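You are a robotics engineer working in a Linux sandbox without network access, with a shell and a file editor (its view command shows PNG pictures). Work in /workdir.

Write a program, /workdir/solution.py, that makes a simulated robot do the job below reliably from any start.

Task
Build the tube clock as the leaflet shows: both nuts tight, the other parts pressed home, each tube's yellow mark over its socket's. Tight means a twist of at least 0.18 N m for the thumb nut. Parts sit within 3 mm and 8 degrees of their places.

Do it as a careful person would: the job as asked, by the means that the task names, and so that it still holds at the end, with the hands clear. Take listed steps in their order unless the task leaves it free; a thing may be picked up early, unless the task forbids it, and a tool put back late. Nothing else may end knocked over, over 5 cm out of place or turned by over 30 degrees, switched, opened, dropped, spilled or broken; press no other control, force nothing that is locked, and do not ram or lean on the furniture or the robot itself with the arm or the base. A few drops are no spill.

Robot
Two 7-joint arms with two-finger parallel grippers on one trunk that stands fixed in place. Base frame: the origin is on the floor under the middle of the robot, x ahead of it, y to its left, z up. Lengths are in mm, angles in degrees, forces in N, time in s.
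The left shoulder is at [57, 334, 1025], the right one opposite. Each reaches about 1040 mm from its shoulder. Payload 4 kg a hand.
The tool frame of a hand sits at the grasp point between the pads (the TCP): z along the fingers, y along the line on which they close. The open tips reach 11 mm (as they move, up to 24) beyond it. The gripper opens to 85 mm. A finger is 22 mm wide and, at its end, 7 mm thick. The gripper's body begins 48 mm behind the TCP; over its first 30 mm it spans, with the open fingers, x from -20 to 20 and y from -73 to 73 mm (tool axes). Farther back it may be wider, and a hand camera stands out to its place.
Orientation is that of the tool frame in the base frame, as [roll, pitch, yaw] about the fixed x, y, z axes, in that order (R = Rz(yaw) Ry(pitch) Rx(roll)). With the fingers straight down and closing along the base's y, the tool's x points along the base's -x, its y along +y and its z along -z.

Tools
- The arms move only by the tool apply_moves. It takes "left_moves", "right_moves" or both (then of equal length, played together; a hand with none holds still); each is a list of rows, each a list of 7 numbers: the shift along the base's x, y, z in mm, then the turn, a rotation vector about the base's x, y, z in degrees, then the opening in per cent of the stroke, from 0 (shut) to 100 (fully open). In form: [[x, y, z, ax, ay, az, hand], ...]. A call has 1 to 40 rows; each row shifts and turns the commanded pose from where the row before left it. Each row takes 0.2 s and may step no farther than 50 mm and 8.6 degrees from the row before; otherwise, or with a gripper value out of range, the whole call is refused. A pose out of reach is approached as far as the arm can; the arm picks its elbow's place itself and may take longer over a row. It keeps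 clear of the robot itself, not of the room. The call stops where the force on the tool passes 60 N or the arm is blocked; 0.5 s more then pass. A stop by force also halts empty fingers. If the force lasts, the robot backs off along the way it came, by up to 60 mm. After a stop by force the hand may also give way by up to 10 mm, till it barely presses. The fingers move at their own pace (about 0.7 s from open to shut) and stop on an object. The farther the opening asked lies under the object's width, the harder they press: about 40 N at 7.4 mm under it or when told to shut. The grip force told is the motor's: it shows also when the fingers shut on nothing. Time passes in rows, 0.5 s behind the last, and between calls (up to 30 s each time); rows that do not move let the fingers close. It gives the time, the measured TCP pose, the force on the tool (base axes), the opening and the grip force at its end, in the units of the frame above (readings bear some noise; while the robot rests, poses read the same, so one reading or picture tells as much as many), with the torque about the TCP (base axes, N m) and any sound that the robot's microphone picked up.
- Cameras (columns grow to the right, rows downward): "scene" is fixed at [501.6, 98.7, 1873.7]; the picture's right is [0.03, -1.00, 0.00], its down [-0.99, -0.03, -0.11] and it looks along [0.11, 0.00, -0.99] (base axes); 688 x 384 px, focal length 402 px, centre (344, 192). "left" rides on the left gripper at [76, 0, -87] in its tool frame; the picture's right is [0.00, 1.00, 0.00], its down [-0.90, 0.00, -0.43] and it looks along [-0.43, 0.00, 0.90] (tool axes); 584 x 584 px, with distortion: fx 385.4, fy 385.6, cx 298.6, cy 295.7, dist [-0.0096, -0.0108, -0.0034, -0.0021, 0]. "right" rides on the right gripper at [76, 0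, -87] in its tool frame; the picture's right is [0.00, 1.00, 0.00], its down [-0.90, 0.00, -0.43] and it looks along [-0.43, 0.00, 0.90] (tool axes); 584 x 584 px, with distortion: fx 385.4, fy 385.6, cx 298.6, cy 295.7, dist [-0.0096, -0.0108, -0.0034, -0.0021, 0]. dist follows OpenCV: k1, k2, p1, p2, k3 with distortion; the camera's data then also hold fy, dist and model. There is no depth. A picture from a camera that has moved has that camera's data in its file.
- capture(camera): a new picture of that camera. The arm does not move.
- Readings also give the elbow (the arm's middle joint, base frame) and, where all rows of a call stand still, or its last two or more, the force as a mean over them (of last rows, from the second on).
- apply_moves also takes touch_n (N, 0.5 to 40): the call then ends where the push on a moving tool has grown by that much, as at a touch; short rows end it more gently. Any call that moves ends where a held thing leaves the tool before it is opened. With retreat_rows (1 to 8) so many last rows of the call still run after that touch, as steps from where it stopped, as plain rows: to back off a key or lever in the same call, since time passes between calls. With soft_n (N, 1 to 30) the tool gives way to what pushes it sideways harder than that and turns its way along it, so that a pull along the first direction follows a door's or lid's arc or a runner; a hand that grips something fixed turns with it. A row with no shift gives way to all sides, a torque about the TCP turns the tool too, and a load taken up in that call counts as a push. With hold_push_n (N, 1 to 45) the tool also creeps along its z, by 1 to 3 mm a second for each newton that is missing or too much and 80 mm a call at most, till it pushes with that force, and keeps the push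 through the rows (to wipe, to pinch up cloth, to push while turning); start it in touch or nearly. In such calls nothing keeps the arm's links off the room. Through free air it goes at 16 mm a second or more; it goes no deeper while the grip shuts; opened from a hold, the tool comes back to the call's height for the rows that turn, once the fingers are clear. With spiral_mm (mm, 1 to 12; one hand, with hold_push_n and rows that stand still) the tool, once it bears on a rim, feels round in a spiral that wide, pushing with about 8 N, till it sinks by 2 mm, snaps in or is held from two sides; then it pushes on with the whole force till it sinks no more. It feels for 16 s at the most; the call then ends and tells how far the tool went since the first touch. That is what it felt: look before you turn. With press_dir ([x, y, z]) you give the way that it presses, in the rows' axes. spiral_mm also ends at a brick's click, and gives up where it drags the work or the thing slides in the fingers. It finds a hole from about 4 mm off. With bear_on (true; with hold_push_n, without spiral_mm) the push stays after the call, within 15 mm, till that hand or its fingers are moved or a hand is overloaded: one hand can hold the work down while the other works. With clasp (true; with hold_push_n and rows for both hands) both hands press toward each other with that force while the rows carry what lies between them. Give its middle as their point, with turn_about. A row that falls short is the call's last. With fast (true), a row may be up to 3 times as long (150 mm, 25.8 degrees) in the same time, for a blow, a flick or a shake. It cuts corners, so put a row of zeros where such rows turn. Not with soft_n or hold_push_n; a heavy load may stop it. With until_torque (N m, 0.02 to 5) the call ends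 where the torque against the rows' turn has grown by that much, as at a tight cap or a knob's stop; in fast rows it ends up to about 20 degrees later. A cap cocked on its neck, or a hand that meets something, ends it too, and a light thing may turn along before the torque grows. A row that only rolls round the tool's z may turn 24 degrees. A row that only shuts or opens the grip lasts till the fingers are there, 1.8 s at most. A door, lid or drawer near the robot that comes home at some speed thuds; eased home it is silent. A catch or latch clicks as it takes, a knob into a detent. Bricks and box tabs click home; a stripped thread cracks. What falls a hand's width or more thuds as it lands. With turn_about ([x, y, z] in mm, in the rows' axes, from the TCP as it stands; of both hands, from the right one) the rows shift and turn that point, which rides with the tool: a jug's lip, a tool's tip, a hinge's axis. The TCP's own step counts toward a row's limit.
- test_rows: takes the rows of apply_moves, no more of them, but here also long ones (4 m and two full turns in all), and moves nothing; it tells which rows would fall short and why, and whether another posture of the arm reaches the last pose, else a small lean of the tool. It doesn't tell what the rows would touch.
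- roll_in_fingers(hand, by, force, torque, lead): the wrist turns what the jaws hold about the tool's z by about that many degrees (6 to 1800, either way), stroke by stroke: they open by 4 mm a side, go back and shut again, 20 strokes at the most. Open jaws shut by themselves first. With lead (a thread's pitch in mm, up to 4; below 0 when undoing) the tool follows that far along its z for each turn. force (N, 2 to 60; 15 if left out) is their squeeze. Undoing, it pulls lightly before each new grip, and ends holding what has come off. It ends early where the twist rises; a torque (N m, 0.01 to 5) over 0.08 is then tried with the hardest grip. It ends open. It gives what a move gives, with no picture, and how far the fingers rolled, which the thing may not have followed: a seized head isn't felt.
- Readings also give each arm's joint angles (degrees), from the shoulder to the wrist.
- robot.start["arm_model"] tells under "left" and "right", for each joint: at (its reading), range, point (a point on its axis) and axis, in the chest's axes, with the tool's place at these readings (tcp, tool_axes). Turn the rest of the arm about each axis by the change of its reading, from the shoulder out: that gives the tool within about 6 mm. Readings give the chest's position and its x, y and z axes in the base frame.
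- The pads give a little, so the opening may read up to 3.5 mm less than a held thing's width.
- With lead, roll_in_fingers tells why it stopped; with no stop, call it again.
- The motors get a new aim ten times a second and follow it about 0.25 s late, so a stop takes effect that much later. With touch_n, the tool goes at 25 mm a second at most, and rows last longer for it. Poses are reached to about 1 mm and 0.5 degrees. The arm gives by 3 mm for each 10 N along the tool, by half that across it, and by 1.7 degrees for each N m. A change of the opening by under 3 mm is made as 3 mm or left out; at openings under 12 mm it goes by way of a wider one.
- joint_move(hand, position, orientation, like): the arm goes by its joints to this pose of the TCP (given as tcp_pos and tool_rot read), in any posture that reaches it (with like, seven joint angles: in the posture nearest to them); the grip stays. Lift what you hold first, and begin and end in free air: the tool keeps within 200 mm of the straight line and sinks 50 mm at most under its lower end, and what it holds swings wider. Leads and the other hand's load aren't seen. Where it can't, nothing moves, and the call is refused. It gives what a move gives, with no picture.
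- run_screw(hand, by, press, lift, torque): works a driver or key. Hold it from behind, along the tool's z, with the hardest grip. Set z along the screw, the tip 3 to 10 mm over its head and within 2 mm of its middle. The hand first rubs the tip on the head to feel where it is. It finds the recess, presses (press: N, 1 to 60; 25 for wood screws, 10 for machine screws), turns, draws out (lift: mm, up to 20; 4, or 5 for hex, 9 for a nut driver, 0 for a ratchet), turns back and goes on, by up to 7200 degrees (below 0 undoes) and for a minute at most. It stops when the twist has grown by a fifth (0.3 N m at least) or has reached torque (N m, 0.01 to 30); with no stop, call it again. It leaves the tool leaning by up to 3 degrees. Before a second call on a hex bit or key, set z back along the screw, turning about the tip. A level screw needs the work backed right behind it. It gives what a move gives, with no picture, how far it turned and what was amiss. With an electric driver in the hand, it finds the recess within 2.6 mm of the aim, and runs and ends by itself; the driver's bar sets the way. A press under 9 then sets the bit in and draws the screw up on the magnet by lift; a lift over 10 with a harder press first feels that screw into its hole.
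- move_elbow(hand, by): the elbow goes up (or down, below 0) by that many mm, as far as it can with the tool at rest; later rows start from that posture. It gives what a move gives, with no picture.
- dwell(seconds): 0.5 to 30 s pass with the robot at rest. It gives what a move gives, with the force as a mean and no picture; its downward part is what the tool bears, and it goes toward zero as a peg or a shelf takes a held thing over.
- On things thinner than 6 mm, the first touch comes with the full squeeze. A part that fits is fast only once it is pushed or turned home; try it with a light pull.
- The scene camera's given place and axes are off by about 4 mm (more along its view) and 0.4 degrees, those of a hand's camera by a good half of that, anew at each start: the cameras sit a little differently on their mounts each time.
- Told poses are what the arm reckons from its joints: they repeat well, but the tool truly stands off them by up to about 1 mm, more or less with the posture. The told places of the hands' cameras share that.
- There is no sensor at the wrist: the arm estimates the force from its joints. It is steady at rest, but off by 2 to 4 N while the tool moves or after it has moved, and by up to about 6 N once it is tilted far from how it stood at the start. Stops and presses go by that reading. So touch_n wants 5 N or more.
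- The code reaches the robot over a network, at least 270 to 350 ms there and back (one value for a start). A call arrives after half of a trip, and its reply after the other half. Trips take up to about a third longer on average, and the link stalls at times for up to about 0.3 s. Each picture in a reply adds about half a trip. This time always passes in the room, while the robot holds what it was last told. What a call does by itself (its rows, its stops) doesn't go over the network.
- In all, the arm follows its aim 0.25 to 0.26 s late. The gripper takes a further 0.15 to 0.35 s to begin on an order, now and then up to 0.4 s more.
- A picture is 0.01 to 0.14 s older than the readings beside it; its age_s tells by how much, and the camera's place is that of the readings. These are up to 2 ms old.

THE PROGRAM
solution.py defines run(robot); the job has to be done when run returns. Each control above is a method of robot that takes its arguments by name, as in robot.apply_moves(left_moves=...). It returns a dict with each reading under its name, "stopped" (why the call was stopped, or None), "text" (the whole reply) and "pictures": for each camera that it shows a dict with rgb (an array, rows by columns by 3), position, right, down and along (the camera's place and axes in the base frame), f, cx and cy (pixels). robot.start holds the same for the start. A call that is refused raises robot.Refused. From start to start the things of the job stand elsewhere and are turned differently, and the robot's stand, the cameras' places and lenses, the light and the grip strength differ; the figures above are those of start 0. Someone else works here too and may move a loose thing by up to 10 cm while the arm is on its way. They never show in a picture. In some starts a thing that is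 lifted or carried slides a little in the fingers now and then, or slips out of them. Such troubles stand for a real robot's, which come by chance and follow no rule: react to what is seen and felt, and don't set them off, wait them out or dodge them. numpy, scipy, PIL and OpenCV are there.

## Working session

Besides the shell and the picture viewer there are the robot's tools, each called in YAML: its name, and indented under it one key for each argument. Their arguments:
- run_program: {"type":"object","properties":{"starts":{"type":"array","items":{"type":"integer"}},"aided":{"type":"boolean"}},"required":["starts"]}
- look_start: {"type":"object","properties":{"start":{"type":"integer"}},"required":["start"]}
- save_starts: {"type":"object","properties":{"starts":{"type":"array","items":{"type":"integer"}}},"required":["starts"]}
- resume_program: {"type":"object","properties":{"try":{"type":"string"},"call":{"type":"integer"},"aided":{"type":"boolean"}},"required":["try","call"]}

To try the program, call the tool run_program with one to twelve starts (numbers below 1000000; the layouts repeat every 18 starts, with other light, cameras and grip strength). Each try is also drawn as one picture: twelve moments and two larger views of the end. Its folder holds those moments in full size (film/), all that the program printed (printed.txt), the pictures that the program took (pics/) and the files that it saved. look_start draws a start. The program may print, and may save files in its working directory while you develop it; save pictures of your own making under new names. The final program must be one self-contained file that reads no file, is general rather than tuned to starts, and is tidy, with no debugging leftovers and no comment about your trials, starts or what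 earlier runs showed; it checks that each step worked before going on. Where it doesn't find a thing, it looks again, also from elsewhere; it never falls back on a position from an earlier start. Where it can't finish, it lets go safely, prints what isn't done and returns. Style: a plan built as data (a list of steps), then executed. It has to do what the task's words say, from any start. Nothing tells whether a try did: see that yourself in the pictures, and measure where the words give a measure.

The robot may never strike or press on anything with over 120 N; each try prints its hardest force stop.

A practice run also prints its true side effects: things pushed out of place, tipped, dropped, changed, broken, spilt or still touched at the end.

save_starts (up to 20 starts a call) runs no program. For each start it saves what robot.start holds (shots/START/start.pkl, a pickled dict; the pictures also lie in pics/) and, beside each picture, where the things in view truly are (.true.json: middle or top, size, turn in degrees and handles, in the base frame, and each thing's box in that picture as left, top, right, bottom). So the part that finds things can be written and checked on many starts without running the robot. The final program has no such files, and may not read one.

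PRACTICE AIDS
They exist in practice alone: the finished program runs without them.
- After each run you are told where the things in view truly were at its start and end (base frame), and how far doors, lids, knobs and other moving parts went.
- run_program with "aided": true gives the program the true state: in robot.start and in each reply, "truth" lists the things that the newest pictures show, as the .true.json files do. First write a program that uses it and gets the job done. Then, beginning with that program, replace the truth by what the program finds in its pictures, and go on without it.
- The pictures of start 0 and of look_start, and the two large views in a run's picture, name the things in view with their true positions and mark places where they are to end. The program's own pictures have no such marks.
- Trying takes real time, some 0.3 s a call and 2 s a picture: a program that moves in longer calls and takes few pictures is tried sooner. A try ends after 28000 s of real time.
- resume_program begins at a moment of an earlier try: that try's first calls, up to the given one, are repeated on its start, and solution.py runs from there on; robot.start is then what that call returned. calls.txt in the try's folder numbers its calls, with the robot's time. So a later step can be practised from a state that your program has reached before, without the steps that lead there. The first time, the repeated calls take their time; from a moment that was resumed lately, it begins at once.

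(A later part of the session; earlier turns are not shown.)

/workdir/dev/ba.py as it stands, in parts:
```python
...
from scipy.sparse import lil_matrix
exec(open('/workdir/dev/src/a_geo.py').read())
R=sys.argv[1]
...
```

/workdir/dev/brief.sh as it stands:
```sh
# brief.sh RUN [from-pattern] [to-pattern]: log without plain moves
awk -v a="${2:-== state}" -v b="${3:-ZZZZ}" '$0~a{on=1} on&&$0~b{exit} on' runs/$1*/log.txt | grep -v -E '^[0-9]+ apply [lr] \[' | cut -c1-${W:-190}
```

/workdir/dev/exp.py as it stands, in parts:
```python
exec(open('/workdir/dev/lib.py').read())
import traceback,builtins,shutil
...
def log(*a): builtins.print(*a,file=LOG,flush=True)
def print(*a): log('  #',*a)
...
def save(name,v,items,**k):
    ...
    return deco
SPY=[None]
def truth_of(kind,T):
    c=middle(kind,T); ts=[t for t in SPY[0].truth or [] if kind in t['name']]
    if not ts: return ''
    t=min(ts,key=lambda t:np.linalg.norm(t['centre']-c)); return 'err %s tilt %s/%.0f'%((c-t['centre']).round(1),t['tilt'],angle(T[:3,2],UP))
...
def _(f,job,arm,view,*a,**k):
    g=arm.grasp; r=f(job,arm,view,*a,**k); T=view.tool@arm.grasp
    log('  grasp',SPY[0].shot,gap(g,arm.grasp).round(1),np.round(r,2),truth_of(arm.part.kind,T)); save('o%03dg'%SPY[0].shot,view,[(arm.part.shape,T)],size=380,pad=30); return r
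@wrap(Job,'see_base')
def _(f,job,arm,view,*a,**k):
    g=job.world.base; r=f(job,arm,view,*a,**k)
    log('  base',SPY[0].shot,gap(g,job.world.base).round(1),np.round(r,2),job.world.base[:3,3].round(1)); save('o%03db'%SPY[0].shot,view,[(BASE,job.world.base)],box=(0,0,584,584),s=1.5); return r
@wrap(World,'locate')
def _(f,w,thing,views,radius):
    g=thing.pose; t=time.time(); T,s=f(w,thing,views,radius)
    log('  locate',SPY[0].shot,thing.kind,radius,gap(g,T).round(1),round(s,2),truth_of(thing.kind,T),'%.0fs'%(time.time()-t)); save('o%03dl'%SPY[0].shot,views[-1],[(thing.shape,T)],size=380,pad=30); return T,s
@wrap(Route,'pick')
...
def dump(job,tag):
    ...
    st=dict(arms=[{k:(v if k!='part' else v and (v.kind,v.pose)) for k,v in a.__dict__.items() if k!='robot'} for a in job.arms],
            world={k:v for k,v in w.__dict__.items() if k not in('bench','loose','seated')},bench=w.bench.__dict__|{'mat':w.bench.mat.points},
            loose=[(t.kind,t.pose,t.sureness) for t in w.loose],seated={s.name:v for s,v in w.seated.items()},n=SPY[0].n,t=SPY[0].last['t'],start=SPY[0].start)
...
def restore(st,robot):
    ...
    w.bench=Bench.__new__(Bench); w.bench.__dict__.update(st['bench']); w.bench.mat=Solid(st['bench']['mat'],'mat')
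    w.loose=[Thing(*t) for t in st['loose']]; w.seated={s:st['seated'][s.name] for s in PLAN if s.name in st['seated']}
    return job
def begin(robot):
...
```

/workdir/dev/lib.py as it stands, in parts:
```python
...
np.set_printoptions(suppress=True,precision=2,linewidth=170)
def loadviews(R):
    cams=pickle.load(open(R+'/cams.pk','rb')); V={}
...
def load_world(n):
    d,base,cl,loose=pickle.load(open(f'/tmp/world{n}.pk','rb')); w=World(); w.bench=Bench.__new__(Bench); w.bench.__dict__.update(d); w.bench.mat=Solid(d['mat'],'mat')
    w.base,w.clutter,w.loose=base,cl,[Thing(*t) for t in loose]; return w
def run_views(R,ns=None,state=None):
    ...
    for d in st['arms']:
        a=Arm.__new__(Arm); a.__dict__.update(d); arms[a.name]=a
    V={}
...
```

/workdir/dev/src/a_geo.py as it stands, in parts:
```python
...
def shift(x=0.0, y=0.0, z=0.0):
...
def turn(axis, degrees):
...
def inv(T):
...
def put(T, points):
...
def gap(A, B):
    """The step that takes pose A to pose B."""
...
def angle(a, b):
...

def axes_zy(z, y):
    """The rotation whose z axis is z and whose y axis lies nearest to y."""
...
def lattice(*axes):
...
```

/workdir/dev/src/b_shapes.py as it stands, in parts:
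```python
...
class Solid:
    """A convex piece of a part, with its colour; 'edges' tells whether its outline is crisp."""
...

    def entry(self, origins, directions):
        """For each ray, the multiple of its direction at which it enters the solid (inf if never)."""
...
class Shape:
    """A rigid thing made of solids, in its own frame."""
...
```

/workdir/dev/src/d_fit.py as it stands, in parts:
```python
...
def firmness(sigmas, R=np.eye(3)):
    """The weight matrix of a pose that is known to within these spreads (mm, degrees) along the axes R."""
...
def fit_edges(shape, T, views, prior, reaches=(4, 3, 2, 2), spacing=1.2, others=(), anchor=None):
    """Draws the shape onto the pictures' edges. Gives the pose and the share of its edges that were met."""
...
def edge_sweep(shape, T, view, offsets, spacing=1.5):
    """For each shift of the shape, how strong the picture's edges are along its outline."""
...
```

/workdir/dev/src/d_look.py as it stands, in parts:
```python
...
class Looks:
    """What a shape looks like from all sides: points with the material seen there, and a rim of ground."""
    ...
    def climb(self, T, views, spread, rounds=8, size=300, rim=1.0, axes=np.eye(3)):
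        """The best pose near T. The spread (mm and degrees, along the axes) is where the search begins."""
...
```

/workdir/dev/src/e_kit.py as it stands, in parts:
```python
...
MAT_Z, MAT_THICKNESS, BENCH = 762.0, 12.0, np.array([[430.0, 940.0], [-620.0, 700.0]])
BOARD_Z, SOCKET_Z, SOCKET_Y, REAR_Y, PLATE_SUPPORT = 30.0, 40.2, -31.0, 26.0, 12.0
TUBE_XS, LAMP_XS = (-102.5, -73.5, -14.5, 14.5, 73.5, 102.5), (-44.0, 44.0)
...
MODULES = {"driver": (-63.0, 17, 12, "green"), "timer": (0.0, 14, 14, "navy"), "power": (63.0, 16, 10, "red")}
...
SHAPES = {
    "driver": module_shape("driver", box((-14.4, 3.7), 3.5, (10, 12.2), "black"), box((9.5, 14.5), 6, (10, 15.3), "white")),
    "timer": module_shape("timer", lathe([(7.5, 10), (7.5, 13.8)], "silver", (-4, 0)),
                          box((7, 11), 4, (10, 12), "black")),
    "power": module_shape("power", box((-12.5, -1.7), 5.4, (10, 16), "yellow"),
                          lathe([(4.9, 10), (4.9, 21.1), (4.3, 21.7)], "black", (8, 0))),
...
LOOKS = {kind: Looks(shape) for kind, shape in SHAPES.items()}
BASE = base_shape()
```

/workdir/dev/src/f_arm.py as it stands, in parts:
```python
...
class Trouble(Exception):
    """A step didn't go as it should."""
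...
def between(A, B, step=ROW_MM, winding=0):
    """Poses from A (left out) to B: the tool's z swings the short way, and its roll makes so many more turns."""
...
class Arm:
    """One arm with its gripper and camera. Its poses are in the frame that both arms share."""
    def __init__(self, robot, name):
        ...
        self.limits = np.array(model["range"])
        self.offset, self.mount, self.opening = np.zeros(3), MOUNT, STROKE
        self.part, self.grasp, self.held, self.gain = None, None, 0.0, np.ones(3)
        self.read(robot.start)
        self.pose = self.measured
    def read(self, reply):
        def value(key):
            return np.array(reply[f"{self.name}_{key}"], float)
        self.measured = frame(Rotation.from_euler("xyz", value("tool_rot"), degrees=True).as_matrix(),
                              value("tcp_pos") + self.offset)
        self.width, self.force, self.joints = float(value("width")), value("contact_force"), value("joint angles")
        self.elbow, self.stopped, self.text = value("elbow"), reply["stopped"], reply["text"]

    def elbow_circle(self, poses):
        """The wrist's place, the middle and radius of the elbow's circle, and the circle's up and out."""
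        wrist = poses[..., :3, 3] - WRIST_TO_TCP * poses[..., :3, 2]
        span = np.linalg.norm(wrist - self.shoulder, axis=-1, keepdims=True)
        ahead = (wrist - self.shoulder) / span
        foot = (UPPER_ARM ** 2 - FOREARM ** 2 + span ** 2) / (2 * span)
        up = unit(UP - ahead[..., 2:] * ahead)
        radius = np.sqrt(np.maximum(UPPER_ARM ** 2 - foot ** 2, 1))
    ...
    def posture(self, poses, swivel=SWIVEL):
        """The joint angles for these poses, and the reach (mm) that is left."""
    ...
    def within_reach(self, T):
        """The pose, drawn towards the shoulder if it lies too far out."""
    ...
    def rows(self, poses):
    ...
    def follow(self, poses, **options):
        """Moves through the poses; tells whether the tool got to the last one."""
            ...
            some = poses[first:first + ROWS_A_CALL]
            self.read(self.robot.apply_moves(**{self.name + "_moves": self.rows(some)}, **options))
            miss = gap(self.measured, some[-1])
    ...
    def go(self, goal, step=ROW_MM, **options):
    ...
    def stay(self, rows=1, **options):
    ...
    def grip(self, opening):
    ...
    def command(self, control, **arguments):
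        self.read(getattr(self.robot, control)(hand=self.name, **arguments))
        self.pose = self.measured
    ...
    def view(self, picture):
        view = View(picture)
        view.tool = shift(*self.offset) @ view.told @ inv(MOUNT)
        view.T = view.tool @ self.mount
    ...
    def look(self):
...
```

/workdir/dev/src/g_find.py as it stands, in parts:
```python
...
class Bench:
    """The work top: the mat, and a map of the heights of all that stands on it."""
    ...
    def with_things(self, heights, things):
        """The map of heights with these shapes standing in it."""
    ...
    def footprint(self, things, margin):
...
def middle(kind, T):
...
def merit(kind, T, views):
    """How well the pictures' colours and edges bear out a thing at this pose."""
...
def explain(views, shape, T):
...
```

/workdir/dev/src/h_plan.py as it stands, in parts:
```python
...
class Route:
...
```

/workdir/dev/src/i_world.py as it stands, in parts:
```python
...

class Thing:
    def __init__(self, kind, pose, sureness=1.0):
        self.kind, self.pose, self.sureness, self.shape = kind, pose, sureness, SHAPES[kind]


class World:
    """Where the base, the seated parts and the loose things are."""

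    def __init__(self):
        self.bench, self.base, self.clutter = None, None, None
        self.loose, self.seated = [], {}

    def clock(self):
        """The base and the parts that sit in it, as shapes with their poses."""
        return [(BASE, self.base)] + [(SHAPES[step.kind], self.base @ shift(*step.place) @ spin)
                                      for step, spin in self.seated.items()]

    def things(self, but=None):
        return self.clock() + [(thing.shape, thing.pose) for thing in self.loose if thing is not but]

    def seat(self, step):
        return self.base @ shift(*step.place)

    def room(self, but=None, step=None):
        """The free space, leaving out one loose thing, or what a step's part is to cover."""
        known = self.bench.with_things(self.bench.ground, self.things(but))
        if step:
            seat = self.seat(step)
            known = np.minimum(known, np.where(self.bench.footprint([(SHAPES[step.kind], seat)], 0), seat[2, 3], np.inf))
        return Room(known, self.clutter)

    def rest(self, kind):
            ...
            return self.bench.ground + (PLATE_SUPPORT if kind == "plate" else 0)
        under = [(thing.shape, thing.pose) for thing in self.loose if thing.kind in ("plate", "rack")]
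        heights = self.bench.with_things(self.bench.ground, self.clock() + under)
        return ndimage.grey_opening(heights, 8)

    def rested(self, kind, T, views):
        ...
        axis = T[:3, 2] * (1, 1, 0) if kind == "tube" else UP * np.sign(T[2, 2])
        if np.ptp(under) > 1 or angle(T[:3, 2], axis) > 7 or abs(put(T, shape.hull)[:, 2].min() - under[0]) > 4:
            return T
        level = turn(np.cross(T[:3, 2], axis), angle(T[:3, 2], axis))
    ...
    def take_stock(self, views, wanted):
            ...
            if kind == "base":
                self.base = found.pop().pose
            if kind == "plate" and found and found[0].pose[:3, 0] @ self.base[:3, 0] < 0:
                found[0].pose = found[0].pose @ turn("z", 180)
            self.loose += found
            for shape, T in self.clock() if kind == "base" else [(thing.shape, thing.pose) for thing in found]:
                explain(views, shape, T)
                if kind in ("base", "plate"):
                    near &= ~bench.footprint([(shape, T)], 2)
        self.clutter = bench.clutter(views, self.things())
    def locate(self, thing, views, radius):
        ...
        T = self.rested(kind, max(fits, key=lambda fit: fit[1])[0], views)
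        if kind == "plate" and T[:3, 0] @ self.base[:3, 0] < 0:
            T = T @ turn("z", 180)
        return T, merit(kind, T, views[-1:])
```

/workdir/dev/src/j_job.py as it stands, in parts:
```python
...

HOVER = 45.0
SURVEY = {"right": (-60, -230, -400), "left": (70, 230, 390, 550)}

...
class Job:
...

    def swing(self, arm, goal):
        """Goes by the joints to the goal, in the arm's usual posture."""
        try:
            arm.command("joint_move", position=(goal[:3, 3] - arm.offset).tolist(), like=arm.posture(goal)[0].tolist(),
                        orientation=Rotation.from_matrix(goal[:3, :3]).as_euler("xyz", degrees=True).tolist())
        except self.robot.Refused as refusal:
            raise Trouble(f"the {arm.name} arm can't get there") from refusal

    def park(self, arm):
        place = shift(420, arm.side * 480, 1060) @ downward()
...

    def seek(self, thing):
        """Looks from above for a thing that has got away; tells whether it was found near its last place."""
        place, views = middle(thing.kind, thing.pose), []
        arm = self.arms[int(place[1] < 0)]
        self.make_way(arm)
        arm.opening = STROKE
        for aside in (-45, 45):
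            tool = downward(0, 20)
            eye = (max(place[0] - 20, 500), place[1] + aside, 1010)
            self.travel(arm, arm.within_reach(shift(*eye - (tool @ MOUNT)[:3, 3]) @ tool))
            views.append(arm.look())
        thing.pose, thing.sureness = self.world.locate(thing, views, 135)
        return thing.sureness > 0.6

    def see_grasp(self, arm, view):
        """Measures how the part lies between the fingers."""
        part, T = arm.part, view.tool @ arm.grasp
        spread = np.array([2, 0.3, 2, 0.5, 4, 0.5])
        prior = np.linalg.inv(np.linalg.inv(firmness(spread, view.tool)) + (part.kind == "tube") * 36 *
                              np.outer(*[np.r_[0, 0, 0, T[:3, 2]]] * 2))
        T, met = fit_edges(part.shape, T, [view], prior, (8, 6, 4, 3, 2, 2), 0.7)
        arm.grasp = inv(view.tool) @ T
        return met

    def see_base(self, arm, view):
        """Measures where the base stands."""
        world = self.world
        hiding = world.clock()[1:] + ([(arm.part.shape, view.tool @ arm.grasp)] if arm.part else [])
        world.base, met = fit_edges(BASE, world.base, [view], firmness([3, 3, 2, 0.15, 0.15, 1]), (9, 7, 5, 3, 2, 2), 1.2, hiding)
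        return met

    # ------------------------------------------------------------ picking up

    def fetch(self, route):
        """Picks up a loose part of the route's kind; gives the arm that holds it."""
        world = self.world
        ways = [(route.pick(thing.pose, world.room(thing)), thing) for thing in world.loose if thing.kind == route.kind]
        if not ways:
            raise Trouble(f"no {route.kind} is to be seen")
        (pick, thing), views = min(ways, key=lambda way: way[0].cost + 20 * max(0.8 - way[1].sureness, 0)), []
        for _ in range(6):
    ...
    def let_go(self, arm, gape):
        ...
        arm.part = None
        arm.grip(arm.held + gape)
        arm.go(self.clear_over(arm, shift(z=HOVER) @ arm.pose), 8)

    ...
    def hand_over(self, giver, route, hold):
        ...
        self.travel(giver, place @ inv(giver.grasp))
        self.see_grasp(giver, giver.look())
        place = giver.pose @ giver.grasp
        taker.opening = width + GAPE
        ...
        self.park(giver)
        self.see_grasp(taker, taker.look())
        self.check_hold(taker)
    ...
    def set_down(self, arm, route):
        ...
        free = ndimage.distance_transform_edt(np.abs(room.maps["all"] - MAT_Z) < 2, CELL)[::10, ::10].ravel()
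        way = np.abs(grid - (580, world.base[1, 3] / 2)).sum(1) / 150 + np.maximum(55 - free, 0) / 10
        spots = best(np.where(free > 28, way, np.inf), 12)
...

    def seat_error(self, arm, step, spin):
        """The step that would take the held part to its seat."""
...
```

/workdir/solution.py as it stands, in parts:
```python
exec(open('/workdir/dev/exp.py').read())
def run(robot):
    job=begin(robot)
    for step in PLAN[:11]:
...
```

View /workdir/pics/a.png

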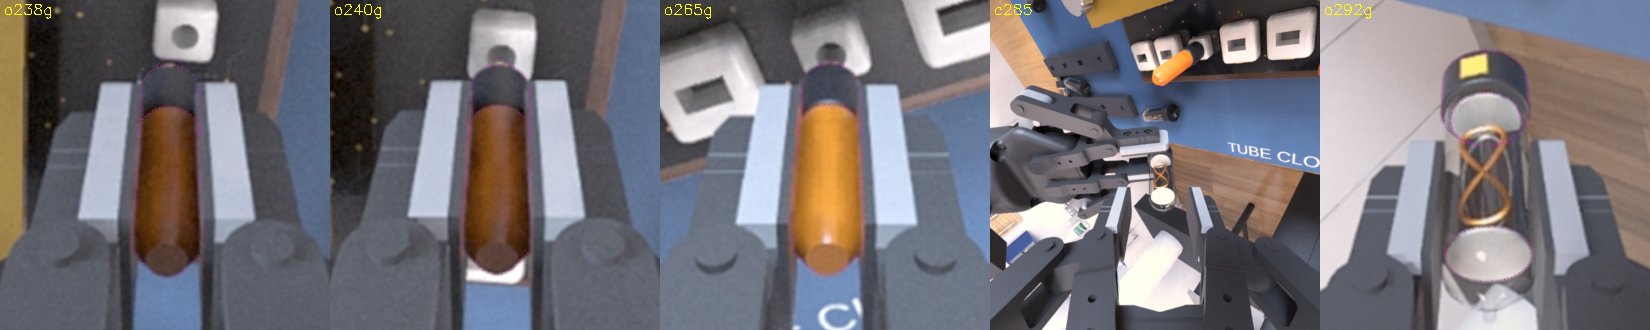

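```bash
cd /workdir; python - <<'E'
def sub(f,a,b):
    s=open(f).read(); assert s.count(a)==1,(f,a,s.count(a)); open(f,'w').write(s.replace(a,b))
sub('dev/src/b_shapes.py','''    def entry(self, origins''','''    def moved(self, T, edges):
        return Solid(put(T, self.points), self.colour, edges and bool(self.edges))

    def entry(self, origins''')
sub('dev/src/a_geo.py','''def axes_zy(z, y):''','''def heading(T):
    return float(np.degrees(np.arctan2(T[1, 0], T[0, 0])))


def axes_zy(z, y):''')
f='dev/src/f_arm.py'
sub(f,'''        self.elbow, self.stopped, self.text = value("elbow"), reply["stopped"], reply["text"]
''','''        self.elbow, self.stopped, self.text = value("elbow"), reply["stopped"], reply["text"]
        self.snapped |= any("snap" in line for line in self.text.splitlines() if line.startswith("heard"))

    def call(self, control, **arguments):
        try:
            self.read(getattr(self.robot, control)(**arguments))
        except self.robot.Refused as refusal:
            raise Trouble(f"the {self.name} arm refused a move: {refusal}") from refusal
''')
sub(f,'''        self.part, self.grasp, self.held, self.gain = None, None, 0.0, np.ones(3)
''','''        self.part, self.grasp, self.held, self.gain, self.snapped = None, None, 0.0, np.ones(3), False
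''')
sub(f,'''self.read(self.robot.apply_moves(**{self.name + "_moves": self.rows(some)}, **options))''','''self.call("apply_moves", **{self.name + "_moves": self.rows(some)}, **options)''')
sub(f,'''self.read(getattr(self.robot, control)(hand=self.name, **arguments))''','''self.call(control, hand=self.name, **arguments)''')
sub(f,'''        self.offset, self.mount, self.opening = np.zeros(3), MOUNT, STROKE''','''        self.mount, self.opening = MOUNT, STROKE''')
sub(f,'''.as_matrix(),
                              value("tcp_pos") + self.offset)''','''.as_matrix(), value("tcp_pos"))''')
sub(f,'''shift(*self.offset) @ view.told''','''view.told''')
f='dev/src/i_world.py'; s=open(f).read()
a=s.index('class Thing'); b=s.index('    def room(')
s=s[:a]+'''class Thing:
    def __init__(self, kind, pose, sureness=1.0):
        self.kind, self.pose, self.sureness = kind, pose, sureness

    @property
    def shape(self):
        return SHAPES[self.kind]


class World:
    """Where the base, the seated parts and the loose things are."""

    def __init__(self):
        self.bench, self.base, self.clutter = None, None, None
        self.loose, self.seated = [], {}
        self.rebuild()

    def rebuild(self):
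        """Makes the shape of the base with the parts that sit in it."""
        parts = [solid.moved(shift(*step.place) @ spin, step.fit == "press")
                 for step, spin in self.seated.items() for solid in SHAPES[step.kind].solids]
        SHAPES["base"] = Shape(BASE.solids + parts)
        LOOKS["base"] = Looks(SHAPES["base"])

    def things(self, but=None):
        return [(thing.shape, thing.pose) for thing in (self.base, *self.loose) if thing is not but]

    def seat(self, step):
        return self.base.pose @ shift(*step.place)

'''+s[b:]
s=s.replace('''        under = [(thing.shape, thing.pose) for thing in self.loose if thing.kind in ("plate", "rack")]
        heights = self.bench.with_things(self.bench.ground, self.clock() + under)
        return ndimage.grey_opening(heights, 8)''','''        under = [(thing.shape, shift(z=-RACK_HOLES * (kind == "lamp" and thing.kind == "rack")) @ thing.pose)
                 for thing in (self.base, *self.loose) if thing.kind in ("base", "plate", "rack")]
        return ndimage.grey_opening(self.bench.with_things(self.bench.ground, under), 8)''')
s=s.replace('''        if np.ptp(under) > 1 or angle(T[:3, 2], axis) > 7 or abs(put(T, shape.hull)[:, 2].min() - under[0]) > 4:
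            return T''','''        slant = 20 if kind in ROUND else -1 if kind in MODULES and T[2, 2] < 0 else 7
        if np.ptp(under) > 1 or angle(T[:3, 2], axis) > slant or abs(put(T, shape.hull)[:, 2].min() - under[0]) > 4:
            return T''')
s=s.replace('''                self.base = found.pop().pose
            if kind == "plate" and found and found[0].pose[:3, 0] @ self.base[:3, 0] < 0:
                found[0].pose = found[0].pose @ turn("z", 180)
            self.loose += found
            for shape, T in self.clock() if kind == "base" else [(thing.shape, thing.pose) for thing in found]:
                explain(views, shape, T)
                if kind in ("base", "plate"):
                    near &= ~bench.footprint([(shape, T)], 2)''','''                self.base = found[0]
            else:
                self.loose += found
            for thing in found:
                thing.pose = self.facing(kind, thing.pose)
                explain(views, thing.shape, thing.pose)
                if kind in ("base", "plate"):
                    near &= ~bench.footprint([(thing.shape, thing.pose)], 2)''')
s=s.replace('''        if kind == "plate" and T[:3, 0] @ self.base[:3, 0] < 0:
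            T = T @ turn("z", 180)
        return T, merit(kind, T, views[-1:])''','''        return self.facing(kind, T), merit(kind, T, views[-1:])

    def facing(self, kind, T):
        """The pose; for the plate, whose ends are alike, the one that is nearer to its pose in the clock."""
        return T @ turn("z", 180 * (kind == "plate" and T[:3, 0] @ self.base.pose[:3, 0] < 0))''')
open(f,'w').write(s)
sub('dev/src/e_kit.py','''BOARD_Z, SOCKET_Z, SOCKET_Y, REAR_Y, PLATE_SUPPORT = 30.0, 40.2, -31.0, 26.0, 12.0''','''BOARD_Z, SOCKET_Z, SOCKET_Y, REAR_Y, PLATE_SUPPORT, RACK_HOLES = 30.0, 40.2, -31.0, 26.0, 12.0, 9.0''')

f='dev/src/j_job.py'; s=open(f).read()
a=s.index('    def swing(self'); b=s.index('    def park(')
s=s[:a]+'''    def swing(self, arm, goal):
        """Goes by the joints to the goal, in the arm's usual posture."""
        arm.command("joint_move", position=goal[:3, 3].tolist(), like=arm.posture(goal)[0].tolist(),
                    orientation=Rotation.from_matrix(goal[:3, :3]).as_euler("xyz", degrees=True).tolist())

'''+s[b:]
a=s.index('    def seek(self'); b=s.index('    # ------------------------------------------------------------ picking up')
s=s[:a]+'''    def seek(self, thing):
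        """Looks from above for a thing that has got away; tells whether it was found near its last place."""
        place, views = middle(thing.kind, thing.pose), []
        arm = min(self.arms, key=lambda arm: (arm.part is not None, -arm.side * place[1]))
        self.make_way(arm)
        arm.opening = STROKE
        for aside in (-45, 45):
            tool = downward(0, 20)
            eye = (max(place[0] - 20, 500), place[1] + aside, 1010 + 50 * (thing.kind == "base"))
            self.travel(arm, arm.within_reach(shift(*eye - (tool @ MOUNT)[:3, 3]) @ tool))
            views.append(arm.look())
        thing.pose, thing.sureness = self.world.locate(thing, views, 135)
        return thing.sureness > 0.6

    def see_grasp(self, arm, view, trusted=True):
        """Measures how the part lies between the fingers. What a picture tells poorly is trusted not to have changed."""
        part, T = arm.part, view.tool @ arm.grasp
        sight = axes_zy(put(T, part.shape.centre) - view.eye, view.tool[:3, 1])
        spin = (part.kind == "tube") * 36 * np.outer(*[np.r_[0, 0, 0, T[:3, 2]]] * 2)

        def fitted(T, depth, slant):
            prior = np.linalg.inv(np.linalg.inv(firmness([2, 0.3, depth, 0.3, slant, 0.3], sight)) + spin)
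            return fit_edges(part.shape, T, [view], prior, (6, 4, 3, 2, 2), 0.7)
        found, met = fitted(T, *((0.15, 0.3) if trusted else (0.6, 1.5)))
        if np.linalg.norm(middle(part.kind, found) - middle(part.kind, T)) > 1.5 or met < 0.5:
            slid, _ = LOOKS[part.kind].climb(T, [view], (4, 0.1, 4, 0.1, 10, 0.1), axes=view.tool, rim=0.3)
            found, met = max([(found, met + 0.05), fitted(T, 2, 4), fitted(slid, 2, 4)], key=lambda fit: fit[1])
        arm.grasp = inv(view.tool) @ found
        return met

    def see_base(self, arm, view):
        """Measures where the base stands."""
        base, offsets = self.world.base, lattice(*[np.arange(-6, 6.1, 0.75)] * 2, [0])
        hiding = [(arm.part.shape, view.tool @ arm.grasp)] if arm.part else []
        T = shift(*base.pose[:2, 3], MAT_Z) @ turn("z", heading(base.pose))
        T[:3, 3] += offsets[(edge_sweep(base.shape, T, view, offsets) - 0.01 * (offsets ** 2).sum(1)).argmax()]
        T, met = fit_edges(base.shape, T, [view], firmness([3, 3, 0.1, 0.02, 0.02, 1]), (6, 4, 3, 2, 2), 1.0, hiding)
        if met < 0.35:
            base.sureness = 0.0
            raise Trouble("the base isn't where it was")
        base.pose = T
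        return met

'''+s[b:]
s=s.replace('''        self.see_grasp(taker, taker.look())''','''        self.see_grasp(taker, taker.look(), False)''')
s=s.replace('''        giver.look()\n''','')
s=s.replace('world.base[1, 3] / 2','world.base.pose[1, 3] / 2')
a=s.index('    def seat_error(')
s=s[:a]+'''    def height(self, arm, step):
        """How far the held part is above its seat."""
        return (inv(self.world.seat(step)) @ arm.measured @ arm.grasp)[2, 3]

    def align(self, arm, step, spin):
        """Brings the part by sight to just over its seat; gives the tool's pose at which it would meet the rim."""
        def tool(height):
            return self.world.seat(step) @ shift(z=step.entry + height) @ spin @ inv(arm.grasp)
        self.travel(arm, tool(16))
        for _ in range(4):
            view = arm.look()
            self.see_grasp(arm, view)
            self.see_base(arm, view)
            if small(gap(arm.pose, tool(5)), 2, 1.5):
                break
            arm.go(tool(5), 5)
            self.check_hold(arm)
        return tool(0)

    def enter(self, arm, step, spin):
        """Lowers the part into the mouth of its seat, and feels round for that if it bears on the rim."""
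        for _ in range(3):
            rim, arm.snapped = self.align(arm, step, spin), False
            over = shift(z=2) @ rim
            arm.follow(between(arm.pose, over, 1.5) + between(over, shift(z=-step.entry - 4) @ rim, 1), touch_n=7)
            print("touch", gap(self.world.seat(step) @ spin, arm.measured @ arm.grasp).round(1))
            if self.height(arm, step) > step.catch + 2 and not arm.snapped:
                arm.stay(2, hold_push_n=10, press_dir=DOWN, spiral_mm=3)
                print("spiral", gap(self.world.seat(step) @ spin, arm.measured @ arm.grasp).round(1))
            self.check_hold(arm)
            if self.height(arm, step) < step.catch + min((step.entry - step.catch) / 2, 3.5) or arm.snapped:
                return
            arm.go(shift(z=step.entry + 8 - self.height(arm, step)) @ arm.pose, 3)
        raise Trouble(f"the {step.kind} doesn't go in")

    def press(self, arm, step):
        """Pushes the part, harder and harder, until it snaps home."""
        for force in (22, 32, 42):
            if not arm.snapped:
                arm.stay(4, hold_push_n=force, press_dir=DOWN)
                print("pushed", self.height(arm, step).round(1))
        if not arm.snapped:
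            arm.go(shift(z=step.entry + 8) @ arm.pose, 2)
            raise Trouble(f"the {step.kind} doesn't snap home")

    def lay(self, arm, step):
        """Beds the plate on its posts, and draws the base nearer by it if a nut would be out of reach."""
        arm.stay(3, hold_push_n=8, press_dir=DOWN)
        if self.height(arm, step) > 2:
            arm.go(shift(z=step.entry + 8) @ arm.pose, 3)
            raise Trouble("the plate doesn't lie on its posts")
        nuts = np.array([self.world.seat(step) @ shift(z=35) @ downward() for step in PLAN if step.fit == "screw"])
        spare = np.max([arm.posture(nuts)[1] for arm in self.arms], 0).min()
        if spare < 12:
            start = arm.measured
            arm.go(shift(-min(20 - spare, 35), 0, 2) @ start, 2)
            self.world.base.pose[:2, 3] += (arm.measured - start)[:2, 3]

    def screw(self, arm, step):
        """Runs the nut down its stud and tightens it."""
        for _ in range(8):
            arm.command("roll_in_fingers", by=1800, lead=1.0, torque=NUT_TORQUE, force=20)
            print("rolled", self.height(arm, step).round(1))
            if arm.stopped:
                break

    def confirm(self, arm, step):
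        view = arm.look()
        self.see_base(arm, view)
        T = self.world.seat(step) @ self.world.seated[step]
        print("confirm", round(merit(step.kind, T, [view]), 2))

    def install(self, step):
        """Gets a part of the step's kind into its seat."""
        route = Route(self.arms, step.kind, self.world.seat(step), self.world.room(step=step))
        arm = next((arm for arm in self.arms if arm.part), None) or self.fetch(route)
        for _ in range(6):
            move, detail = route.next_move(arm, inv(arm.grasp), arm.held)
            if move == "pass":
                arm = self.hand_over(arm, route, detail)
            elif move == "stand":
                self.set_down(arm, route)
                arm = self.fetch(route)
            else:
                self.enter(arm, step, detail)
                getattr(self, step.fit)(arm, step)
                self.world.seated[step] = detail
                self.world.rebuild()
                self.let_go(arm, RELEASE)
                return self.confirm(arm, step)
        raise Trouble(f"no hold was found in which to seat the {step.kind}")

    def recover(self, step):
        """Frees the empty hands and finds again what has got away."""
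        for arm in self.arms:
            if not arm.part and arm.opening < 5:
                arm.go(self.clear_over(arm, shift(z=20) @ arm.pose), 10)
                arm.grip(40)
        lost = [thing for thing in (self.world.base, *self.world.loose) if not thing.sureness]
        in_sight = [thing for thing in self.world.loose if thing.kind == step.kind] or any(arm.part for arm in self.arms)
        if not in_sight or not all(self.seek(thing) for thing in lost):
            self.survey()

    def carry_out(self, step):
        for _ in range(6):
            try:
                return self.install(step) if step not in self.world.seated else None
            except Trouble as trouble:
                print(f"{step.name}: {trouble}")
                self.recover(step)
        raise Trouble(f"the {step.name} couldn't be fitted")
'''
s=s.replace('HOVER = 45.0\n','HOVER, DOWN, NUT_TORQUE = 45.0, [0, 0, -1], 0.3\n')
s=s.replace('''        arm.grip(arm.held + gape)
        arm.go(self.clear_over''','''        arm.grip(max(arm.held + gape, arm.width))
        arm.go(self.clear_over''')
open(f,'w').write(s)

f='dev/exp.py'; s=open(f).read()
s=s.replace("g=job.world.base; r=f(job,arm,view,*a,**k)\n    log('  base',SPY[0].shot,gap(g,job.world.base).round(1),np.round(r,2),job.world.base[:3,3].round(1)); save('o%03db'%SPY[0].shot,view,[(BASE,job.world.base)],box=(0,0,584,584),s=1.5); return r",
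"g=job.world.base.pose; r=f(job,arm,view,*a,**k); B=job.world.base.pose\n    log('  base',SPY[0].shot,gap(g,B)[[0,1,2,5]].round(1),np.round(r,2),B[:3,3].round(1),[t['centre'][:2] for t in SPY[0].truth or [] if 'base' in t['name']]); note('base',B); save('o%03db'%SPY[0].shot,view,[(SHAPES['base'],B)],box=(0,0,584,584),s=1.2); return r")
s=s.replace("g=arm.grasp; r=f(job,arm,view,*a,**k); T=view.tool@arm.grasp\n","g=arm.grasp; r=f(job,arm,view,*a,**k); T=view.tool@arm.grasp; note('grasp',arm.part.kind,g,arm.grasp,a)\n")
s=s.replace("g=thing.pose; t=time.time(); T,s=f(w,thing,views,radius)\n","g=thing.pose; t=time.time(); T,s=f(w,thing,views,radius); note('locate',thing.kind,g,T,s,radius,len(views))\n")
s=s.replace("SPY=[None]\n","SPY=[None]\ndef note(*a):\n    with open('notes.pk','ab') as f: pickle.dump((SPY[0].shot,*a),f)\n")
s=s.replace("if k not in('bench','loose','seated')},","if k not in('bench','loose','seated','base')},base=w.base.pose,")
s=s.replace("for s in PLAN if s.name in st['seated']}\n","for s in PLAN if s.name in st['seated']}; w.base=Thing('base',st.get('base',w.base)); w.rebuild()\n")
s=s.replace("a=Arm.__new__(Arm); a.__dict__.update(d);","a=Arm.__new__(Arm); a.snapped=False; a.__dict__.update(d);")
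s+='''
def drive(robot,plan=None):
    t0=time.time(); job=begin(robot); done='?'
    try:
        for step in plan or PLAN:
            if step in job.world.seated: continue
            dump(job,step.name); done=step.name; job.carry_out(step)
        done='ALL'
        for arm in job.arms: job.park(arm)
    except Exception as e: log(traceback.format_exc()); done+=' FAILED '+repr(e)[:150]
    log('== end',done,'real %.0f'%(time.time()-t0)); builtins.print(done,'real %.0f'%(time.time()-t0))
'''
open(f,'w').write(s)
s=open('dev/lib.py').read()
s=s.replace("w=World(); w.bench=Bench.__new__(Bench)","w=World(); w.bench=Bench.__new__(Bench)").replace("w.base,w.clutter,w.loose=base,cl,","w.base,w.clutter,w.loose=Thing('base',base),cl,")
s=s.replace("def loadviews","SHAPES['base']=BASE; LOOKS['base']=Looks(BASE)\ndef loadviews",1)
open('dev/lib.py','w').write(s)
open('solution.py','w').write("exec(open('/workdir/dev/exp.py').read())\ndef run(robot): drive(robot,PLAN[:8])\n")
E
grep -n "offset\|\.base\b" dev/src/*.py | grep -v "offsets\|c_view" | cut -c1-150; cat dev/test_stock.py; grep -n -B1 -A1 "heard" runs/015_start14/log.txt | head -8; grep -n "state" runs/015_start14/log.txt
```

```text
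dev/src/i_world.py:16:        self.bench, self.base, self.clutter = None, None, None
dev/src/i_world.py:28:        return [(thing.shape, thing.pose) for thing in (self.base, *self.loose) if thing is not but]
dev/src/i_world.py:31:        return self.base.pose @ shift(*step.place)
dev/src/i_world.py:46:                 for thing in (self.base, *self.loose) if thing.kind in ("base", "plate", "rack")]
dev/src/i_world.py:79:                self.base = found[0]
dev/src/i_world.py:107:        return T @ turn("z", 180 * (kind == "plate" and T[:3, 0] @ self.base.pose[:3, 0] < 0))
dev/src/j_job.py:38:        room = self.world.room() if self.world.base is not None else None
dev/src/j_job.py:227:        way = np.abs(grid - (580, world.base.pose[1, 3] / 2)).sum(1) / 150 + np.maximum(55 - free, 0) / 10
dev/src/j_job.py:304:            self.world.base.pose[:2, 3] += (arm.measured - start)[:2, 3]
dev/src/j_job.py:346:        lost = [thing for thing in (self.world.base, *self.world.loose) if not thing.sureness]
exec(open('/workdir/dev/lib.py').read())
for n in map(int,sys.argv[1:]):
    t0=time.time()
    arms,S,C,T=survey_run(n); vs=[a.view(p['pic']) for a,p in S]
    w=World(); w.take_stock(vs,COUNTS); t1=time.time()
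    pickle.dump((w.bench.__dict__|{'mat':w.bench.mat.points},w.base,w.clutter,[(t.kind,t.pose,t.sureness) for t in w.loose]),open(f'/tmp/world{n}.pk','wb'))
    s='%d %ds '%(n,t1-t0)
    for t in w.loose:
        tr=np.array([q['centre'] for q in T if t.kind in q['name']] or [middle(t.kind,t.pose)])
        e=np.linalg.norm(tr-middle(t.kind,t.pose),axis=1).min()
        if e>4 or t.sureness<0.7: s+=' %s%.0f(%.0f)'%(t.kind,100*t.sureness,e)
    print(s,len(w.loose),flush=True)
    r=w.room(); im=np.dstack([r.maps['known']-750,r.maps['known']-750,w.clutter-750])*3
    cv2.imwrite(f'/tmp/map{n}.png',np.clip(im[::-1,::-1],0,255).astype(np.uint8))
25-86 apply r hold_push_n=30 press_dir=[0, 0, -1] [689.3, -63.2, 819.0] F [-12.6, -6.0, 27.9] M [0.04, 0.07, 0.25] w 19.8 27 J [-19, 40, 17, 76, 60] t 190
26:    > heard: snap
27-  # pushed [ 0.22 -0.97  1.01 -0.33  0.47 -0.26]
--
269-242 apply l hold_push_n=30 press_dir=[0, 0, -1] [633.4, 41.8, 839.2] F [-10.7, 5.4, 28.8] M [0.51, 0.27, 0.04] w 10.9 27 J [-14, 52, 14, 72, 51] t 923
270:    > heard: snap
271-  # pushed [ 0.09 -0.69  2.96 -0.96 -0.    0.1 ]
--
1:resume /workdir/states/160.3_4210_6894.pk [ 160.7 4211.  6890. ]
2:== state 71 power module
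33:== state 90 cover plate
72:== state 115 thumb nut 1
138:== state 159 thumb nut 2
184:== state 188 knob 1
215:== state 207 knob 2
245:== state 226 lamp 1
277:== state 246 lamp 2
314:== state 271 tube 1
```

resume_program:
  try: "015_start14"
  call: 187
  aided: true

```text
start 14: the program ran to its end; ended at 952 s after 83 calls; force stops 0; side effects: none; picture: runs/016_start14/film.png
truly, at the start (base frame, mm): cover plate middle [717.0, -270.0, 776.0], turned -90.0 degrees; driver module middle [540.0, -200.0, 770.0], turned 9.0 degrees; timer module middle [530.0, -63.0, 769.0], turned 13.0 degrees; power module middle [650.0, -207.0, 773.0], turned -128.0 degrees; thumb nut middle [575.0, -156.0, 769.0], turned 0.0 degrees; setting knob middle [564.0, -409.0, 770.0], turned 15.0 degrees; colon lamp middle [562.0, 214.0, 793.0], turned -90.0 degrees; thumb nut middle [520.0, -291.0, 769.0], turned 166.0 degrees; setting knob middle [514.0, -366.0, 770.0], turned 99.0 degrees; colon lamp middle [632.0, 214.0, 793.0], turned -90.0 degrees; number tube middle [711.0, 162.0, 772.0], turned 175.0 degrees; number tube middle [730.0, 317.0, 772.0], turned -38.0 degrees; number tube middle [557.0, 143.0, 772.0], turned -179.0 degrees; number tube middle [598.0, 323.0, 772.0], turned 159.0 degrees; number tube middle [709.0, 241.0, 772.0], turned -73.0 degrees; number tube middle [580.0, 369.0, 784.0], turned -84.0 degrees
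truly, at the end (base frame, mm): cover plate middle [717.0, -270.0, 776.0], turned -90.0 degrees; driver module middle [690.0, 63.0, 802.0], turned -89.0 degrees; timer module middle [690.0, 0.0, 802.0], turned -90.0 degrees; power module middle [651.0, -208.0, 773.0], turned -128.0 degrees; thumb nut middle [690.0, 108.0, 832.0], turned -135.0 degrees; setting knob middle [690.0, 31.0, 835.0], turned -89.0 degrees; colon lamp middle [562.0, 214.0, 793.0], turned -90.0 degrees; thumb nut middle [690.0, -108.0, 832.0], turned 168.0 degrees; setting knob middle [690.0, -31.0, 835.0], turned -71.0 degrees; colon lamp middle [632.0, 214.0, 793.0], turned -90.0 degrees; number tube middle [710.0, 163.0, 772.0], turned -173.0 degrees; number tube middle [730.0, 317.0, 772.0], turned -38.0 degrees; number tube middle [557.0, 143.0, 772.0], turned -179.0 degrees; number tube middle [598.0, 323.0, 772.0], turned 159.0 degrees; number tube middle [710.0, 241.0, 772.0], turned -73.0 degrees; number tube middle [583.0, 369.0, 782.0], turned -86.0 degrees
ALL real 1125
```

```bash
cd /workdir; bash dev/brief.sh 016 'resume' | cut -c1-200; tail -3 runs/016_start14/calls.txt; cat runs/016_start14/printed.txt
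```

```text
resume /workdir/states/235.7_4212_6893.pk [ 364.6 4191.  6556. ]
== state 115 thumb nut 1
  pick 0.0 left tilt 3 w 25.6 gape 16.0 flaw 0.0 0s
  pick 4.5 right tilt 3 w 25.6 gape 16.0 flaw 0.0 0s
  # thumb nut 1: the right arm was stopped on its way: None
  pick 0.0 left tilt 3 w 25.6 gape 16.0 flaw 0.0 0s
  pick 4.5 right tilt 3 w 25.6 gape 16.0 flaw 0.0 0s
  # thumb nut 1: the left arm was stopped on its way: None
  pick 0.0 left tilt 3 w 25.6 gape 16.0 flaw 0.0 0s
  pick 4.5 right tilt 3 w 25.6 gape 16.0 flaw 0.0 0s
  locate 120 nut 8 [-0.8 -0.2  0.1 -0.6  3.1  6.2] 1.02 err [ 0.  -0.4  0.5] tilt 0/0 1s
  pick 0.3 left tilt 0 w 25.6 gape 16.0 flaw 0.0 0s
  locate 122 nut 8 [-0.   0.1 -0.2 -0.  -0.1 -4.2] 0.95 err [ 0.  -0.3  0.3] tilt 0/0 0s
  pick 0.3 left tilt 0 w 25.6 gape 16.0 flaw 0.0 0s
124 apply l touch_n=8 [575.7, -156.3, 788.7] F [0.4, -1.0, 1.7] M [0.05, 0.04, 0.01] w 41.9 0 J [-47, 28, 46, 84, -59] t 388
  grasp 127 [-0.3 -0.1 -0.2 -0.1  0.1  0. ] 0.74 err [-0.   0.1 -0. ] tilt 2/0
  move seat
  grasp 129 [ 0.1 -0.   0.2 -0.   0.2  0. ] 0.72 err [-0.2  0.3  1.1] tilt 2/0
  base 129 [ 0.2  1.2 -1.2  0. ] 0.92 [663.5   0.4 762. ] []
  grasp 131 [-0.  -0.   0.1 -0.   0.2  0. ] 0.66 err [ 0.6 -0.5  0.8] tilt 2/0
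  base 131 [ 0.3 -0.1 -0.  -0. ] 0.92 [663.8   0.3 762. ] []
132 apply l touch_n=7 [689.3, 108.1, 857.1] F [-0.7, 0.2, 1.5] M [0.14, -0.2, 0.0] w 25.6 27 J [-64, 44, 58, 87, 89] t 405
    > stopped in row 17 (left hand): TOUCH
  # touch [-0.  -0.1  6.6 -0.2 -0.2 -0.1]
133 roll_ l by=1800 lead=1.0 torque=0.3 force=20 [689.8, 108.3, 854.3] F [0.6, -0.6, 0.0] M [0.11, 0.0, -0.07] w 38.4 0 J [-37, 44, 33, 80, 168] t 466
    > fingers rolled: 790.0
    > strokes: 5
  # rolled 3.8
134 roll_ l by=1800 lead=1.0 torque=0.3 force=20 [689.8, 108.7, 851.9] F [1.0, -0.2, 0.9] M [0.02, 0.05, 0.03] w 38.4 0 J [-32, 42, 28, 80, 160] t 538
    > fingers rolled: 890.0
    > strokes: 6
  # rolled 1.4
135 roll_ l by=1800 lead=1.0 torque=0.3 force=20 [689.7, 108.4, 849.7] F [0.0, -0.5, -0.6] M [0.17, 0.04, -0.01] w 38.4 0 J [-62, 42, 57, 88, 175] t 598
    > fingers rolled: 600.0
    > strokes: 6
  # rolled -0.8
136 roll_ l by=1800 lead=1.0 torque=0.3 force=20 [689.8, 108.2, 849.9] F [0.5, -0.4, 0.2] M [0.17, -0.04, 0.01] w 38.4 0 J [-27, 44, 24, 78, 36] t 645
    > fingers rolled: 200.0
    > strokes: 5
    > stopped: the twist at the wrist rose to the torque asked for
  # rolled -0.6
  base 139 [-0.3  0.2 -0.  -0.1] 0.92 [663.5   0.5 762. ] []
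  # confirm 0.94
== state 139 thumb nut 2
  pick 0.0 right tilt 3 w 25.6 gape 16.0 flaw 0.0 0s
  locate 142 nut 8 [-0.4  0.2  0.3  2.1  1.9  4. ] 1.07 err [-0.  -0.3  0.6] tilt 0/0 0s
  pick 0.1 right tilt 0 w 25.6 gape 16.0 flaw 0.0 0s
  locate 144 nut 8 [ 0.1  0.1 -0.1  0.  -0.  -7.3] 0.9 err [ 0.  -0.2  0.4] tilt 0/0 0s
  pick 0.1 right tilt 0 w 25.6 gape 16.0 flaw 0.0 0s
146 apply r touch_n=8 [519.0, -291.2, 788.8] F [0.7, -0.1, 0.2] M [0.17, 0.04, 0.19] w 41.9 0 J [22, 103, -22, 40, -41] t 661
  grasp 149 [-0.1 -0.1  0.  -0.   0.1 -0. ] 0.74 err [ 0.6  0.2 -0.3] tilt 1/0
  move seat
  grasp 151 [-0.   0.1 -0.  -0.   0.  -0. ] 0.7 err [ 0.3  0.5 -0.2] tilt 1/0
  base 151 [ 0.5 -0.3  0.  -0.1] 0.96 [664.    0.3 762. ] []
  grasp 153 [-0.   0.   0.  -0.   0.1 -0. ] 0.81 err [0.2 0.2 0. ] tilt 1/0
  base 153 [-0.4 -0.   0.   0. ] 0.94 [663.6   0.2 762. ] []
154 apply r touch_n=7 [689.1, -107.7, 858.2] F [1.8, 0.2, 0.6] M [0.03, 0.22, 0.33] w 25.3 27 J [23, 44, -21, 79, -66] t 676
    > stopped in row 18 (right hand): TOUCH
  # touch [-0.4  0.4  6.3  0.   0.4 -0.1]
155 roll_ r by=1800 lead=1.0 torque=0.3 force=20 [688.7, -108.5, 856.9] F [1.4, 0.4, 0.0] M [-0.02, 0.16, 0.18] w 38.4 0 J [32, 46, -28, 79, -162] t 737
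    > fingers rolled: 820.0
    > strokes: 6
  # rolled 5.0
156 roll_ r by=1800 lead=1.0 torque=0.3 force=20 [688.8, -108.0, 855.6] F [0.0, 0.9, -0.8] M [-0.1, -0.07, 0.11] w 38.4 0 J [30, 46, -26, 78, -163] t 810
    > fingers rolled: 900.0
    > strokes: 6
  # rolled 3.7
157 roll_ r by=1800 lead=1.0 torque=0.3 force=20 [688.6, -107.8, 855.2] F [1.2, 0.1, -0.3] M [-0.02, -0.04, 0.0] w 38.4 0 J [6, 46, -5, 76, -47] t 872
    > fingers rolled: 452.0
    > strokes: 6
    > stopped: the twist at the wrist rose to the torque asked for
  # rolled 3.3
  base 160 [-0.  -0.4 -0.   0.2] 0.92 [663.6  -0.1 762. ] []
  # confirm 0.62
== state 160 knob 1
  pick 0.8 right tilt 15 w 21 gape 16.0 flaw 0.4 0s
  pick 1.2 right tilt 15 w 21 gape 16.0 flaw 0.8 0s
  locate 162 knob 8 [ 0.3 -0.7 -0.2 -0.7 -0.5 -1.2] 0.97 err [ 0.2 -0.7  0.9] tilt 0/1 0s
  pick 0.8 right tilt 14 w 21 gape 16.0 flaw 0.4 0s
  locate 164 knob 8 [-0.1  0.1  0.4  0.3  0.3 12.1] 1.05 err [ 0.2 -0.7  1.3] tilt 0/1 0s
  pick 0.8 right tilt 14 w 21 gape 16.0 flaw 0.4 0s
166 apply r touch_n=8 [563.0, -413.3, 788.1] F [0.0, -0.6, -0.8] M [0.33, -0.07, 0.2] w 37.8 0 J [-28, 90, 10, 46, 92] t 886
  grasp 169 [-0.2 -0.  -0.2  0.1  0.3  0. ] 0.89 err [-0.1 -0.4  0.5] tilt 0/1
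  move seat
  grasp 171 [ 0.  -0.  -0.   0.1  0.1  0. ] 0.51 err [-0.1  0.1  0.5] tilt 1/1
  base 171 [ 0.2 -0.2  0.2 -0.1] 0.87 [663.8  -0.3 762.1] []
  grasp 173 [-0.2 -0.  -0.2  0.   0.1 -0. ] 0.52 err [ 0.1 -0.8  0.9] tilt 0/0
  base 173 [-0.1 -0.3 -0.  -0. ] 0.87 [663.7  -0.6 762.1] []
174 apply r touch_n=7 [685.4, 31.8, 853.0] F [0.5, -1.0, -0.6] M [0.09, -0.12, 0.26] w 21.8 27 J [12, 44, 0, 66, -49] t 903
    > stopped in row 20 (right hand): TOUCH
  # touch [-0.4  0.3  1.2 -0.1  0.   0.2]
175 apply r hold_push_n=22 press_dir=[0, 0, -1] [685.7, 31.7, 850.0] F [-7.5, -6.1, 18.3] M [-0.15, 0.11, 0.3] w 21.8 27 J [13, 45, 0, 65, -49] t 905
    > heard: snap
  # pushed -1.8
  base 178 [ 0.3  0.3 -0.1  0.1] 0.82 [663.9  -0.3 762. ] []
  # confirm 0.44
== state 178 knob 2
  pick 0.6 right tilt 0 w 21 gape 16.0 flaw 0.4 0s
  locate 180 knob 8 [ 0.1 -0.5 -0.5  0.3 -0.1 -4.1] 0.92 err [ 0.1 -0.4  0.7] tilt 0/0 0s
  pick 0.7 right tilt 0 w 21 gape 16.0 flaw 0.4 0s
  locate 182 knob 8 [ 0.   0.   0.2  0.  -0.1  0.1] 0.99 err [ 0.1 -0.4  1. ] tilt 0/0 0s
  pick 0.6 right tilt 0 w 21 gape 16.0 flaw 0.4 0s
184 apply r touch_n=8 [513.1, -366.7, 788.1] F [1.1, -0.1, 0.4] M [0.02, 0.01, 0.1] w 36.5 0 J [-20, 103, 21, 39, 53] t 921
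  grasp 187 [ 0.1  0.  -0.  -0.1  0.1 -0. ] 0.9 err [-0.  -0.7  0.2] tilt 0/0
  move seat
  grasp 189 [ 0.   0.  -0.  -0.1  0.1 -0. ] 0.75 err [0.4 0.2 0.5] tilt 0/0
  base 189 [ 0.4  0.  -0.  -0. ] 0.92 [664.3  -0.3 762. ] []
  grasp 191 [ 0.   0.  -0.  -0.   0.1 -0. ] 0.77 err [ 0.6 -0.1 -0.2] tilt 0/0
  base 191 [-0.3  0.1  0.   0. ] 0.92 [664.1  -0.2 762. ] []
192 apply r touch_n=7 [689.8, -30.7, 853.2] F [0.7, -0.9, 0.2] M [0.17, 0.09, 0.18] w 22.1 27 J [19, 31, -18, 84, -125] t 939
    > stopped in row 20 (right hand): TOUCH
  # touch [-0.2  0.5  0.6  0.1  0.1 -0.1]
193 apply r hold_push_n=22 press_dir=[0, 0, -1] [689.9, -30.1, 850.3] F [-5.2, -3.3, 16.3] M [0.04, 0.22, 0.18] w 22.1 26 J [19, 32, -18, 83, -125] t 941
  # pushed -2.3
194 apply r hold_push_n=32 press_dir=[0, 0, -1] [690.5, -28.3, 831.5] F [-3.3, -1.1, 16.8] M [0.1, 0.2, 0.1] w 21.8 27 J [19, 34, -18, 80, -125] t 942
    > heard: snap
  # pushed -21.1
  base 197 [-0.   0.1  0.1  0. ] 0.85 [664.1  -0.1 762.2] []
  # confirm 0.59
== end ALL real 1125
268 947.1 s apply_moves
269 947.4 s capture
270 952.3 s apply_moves
ALL real 1125
```

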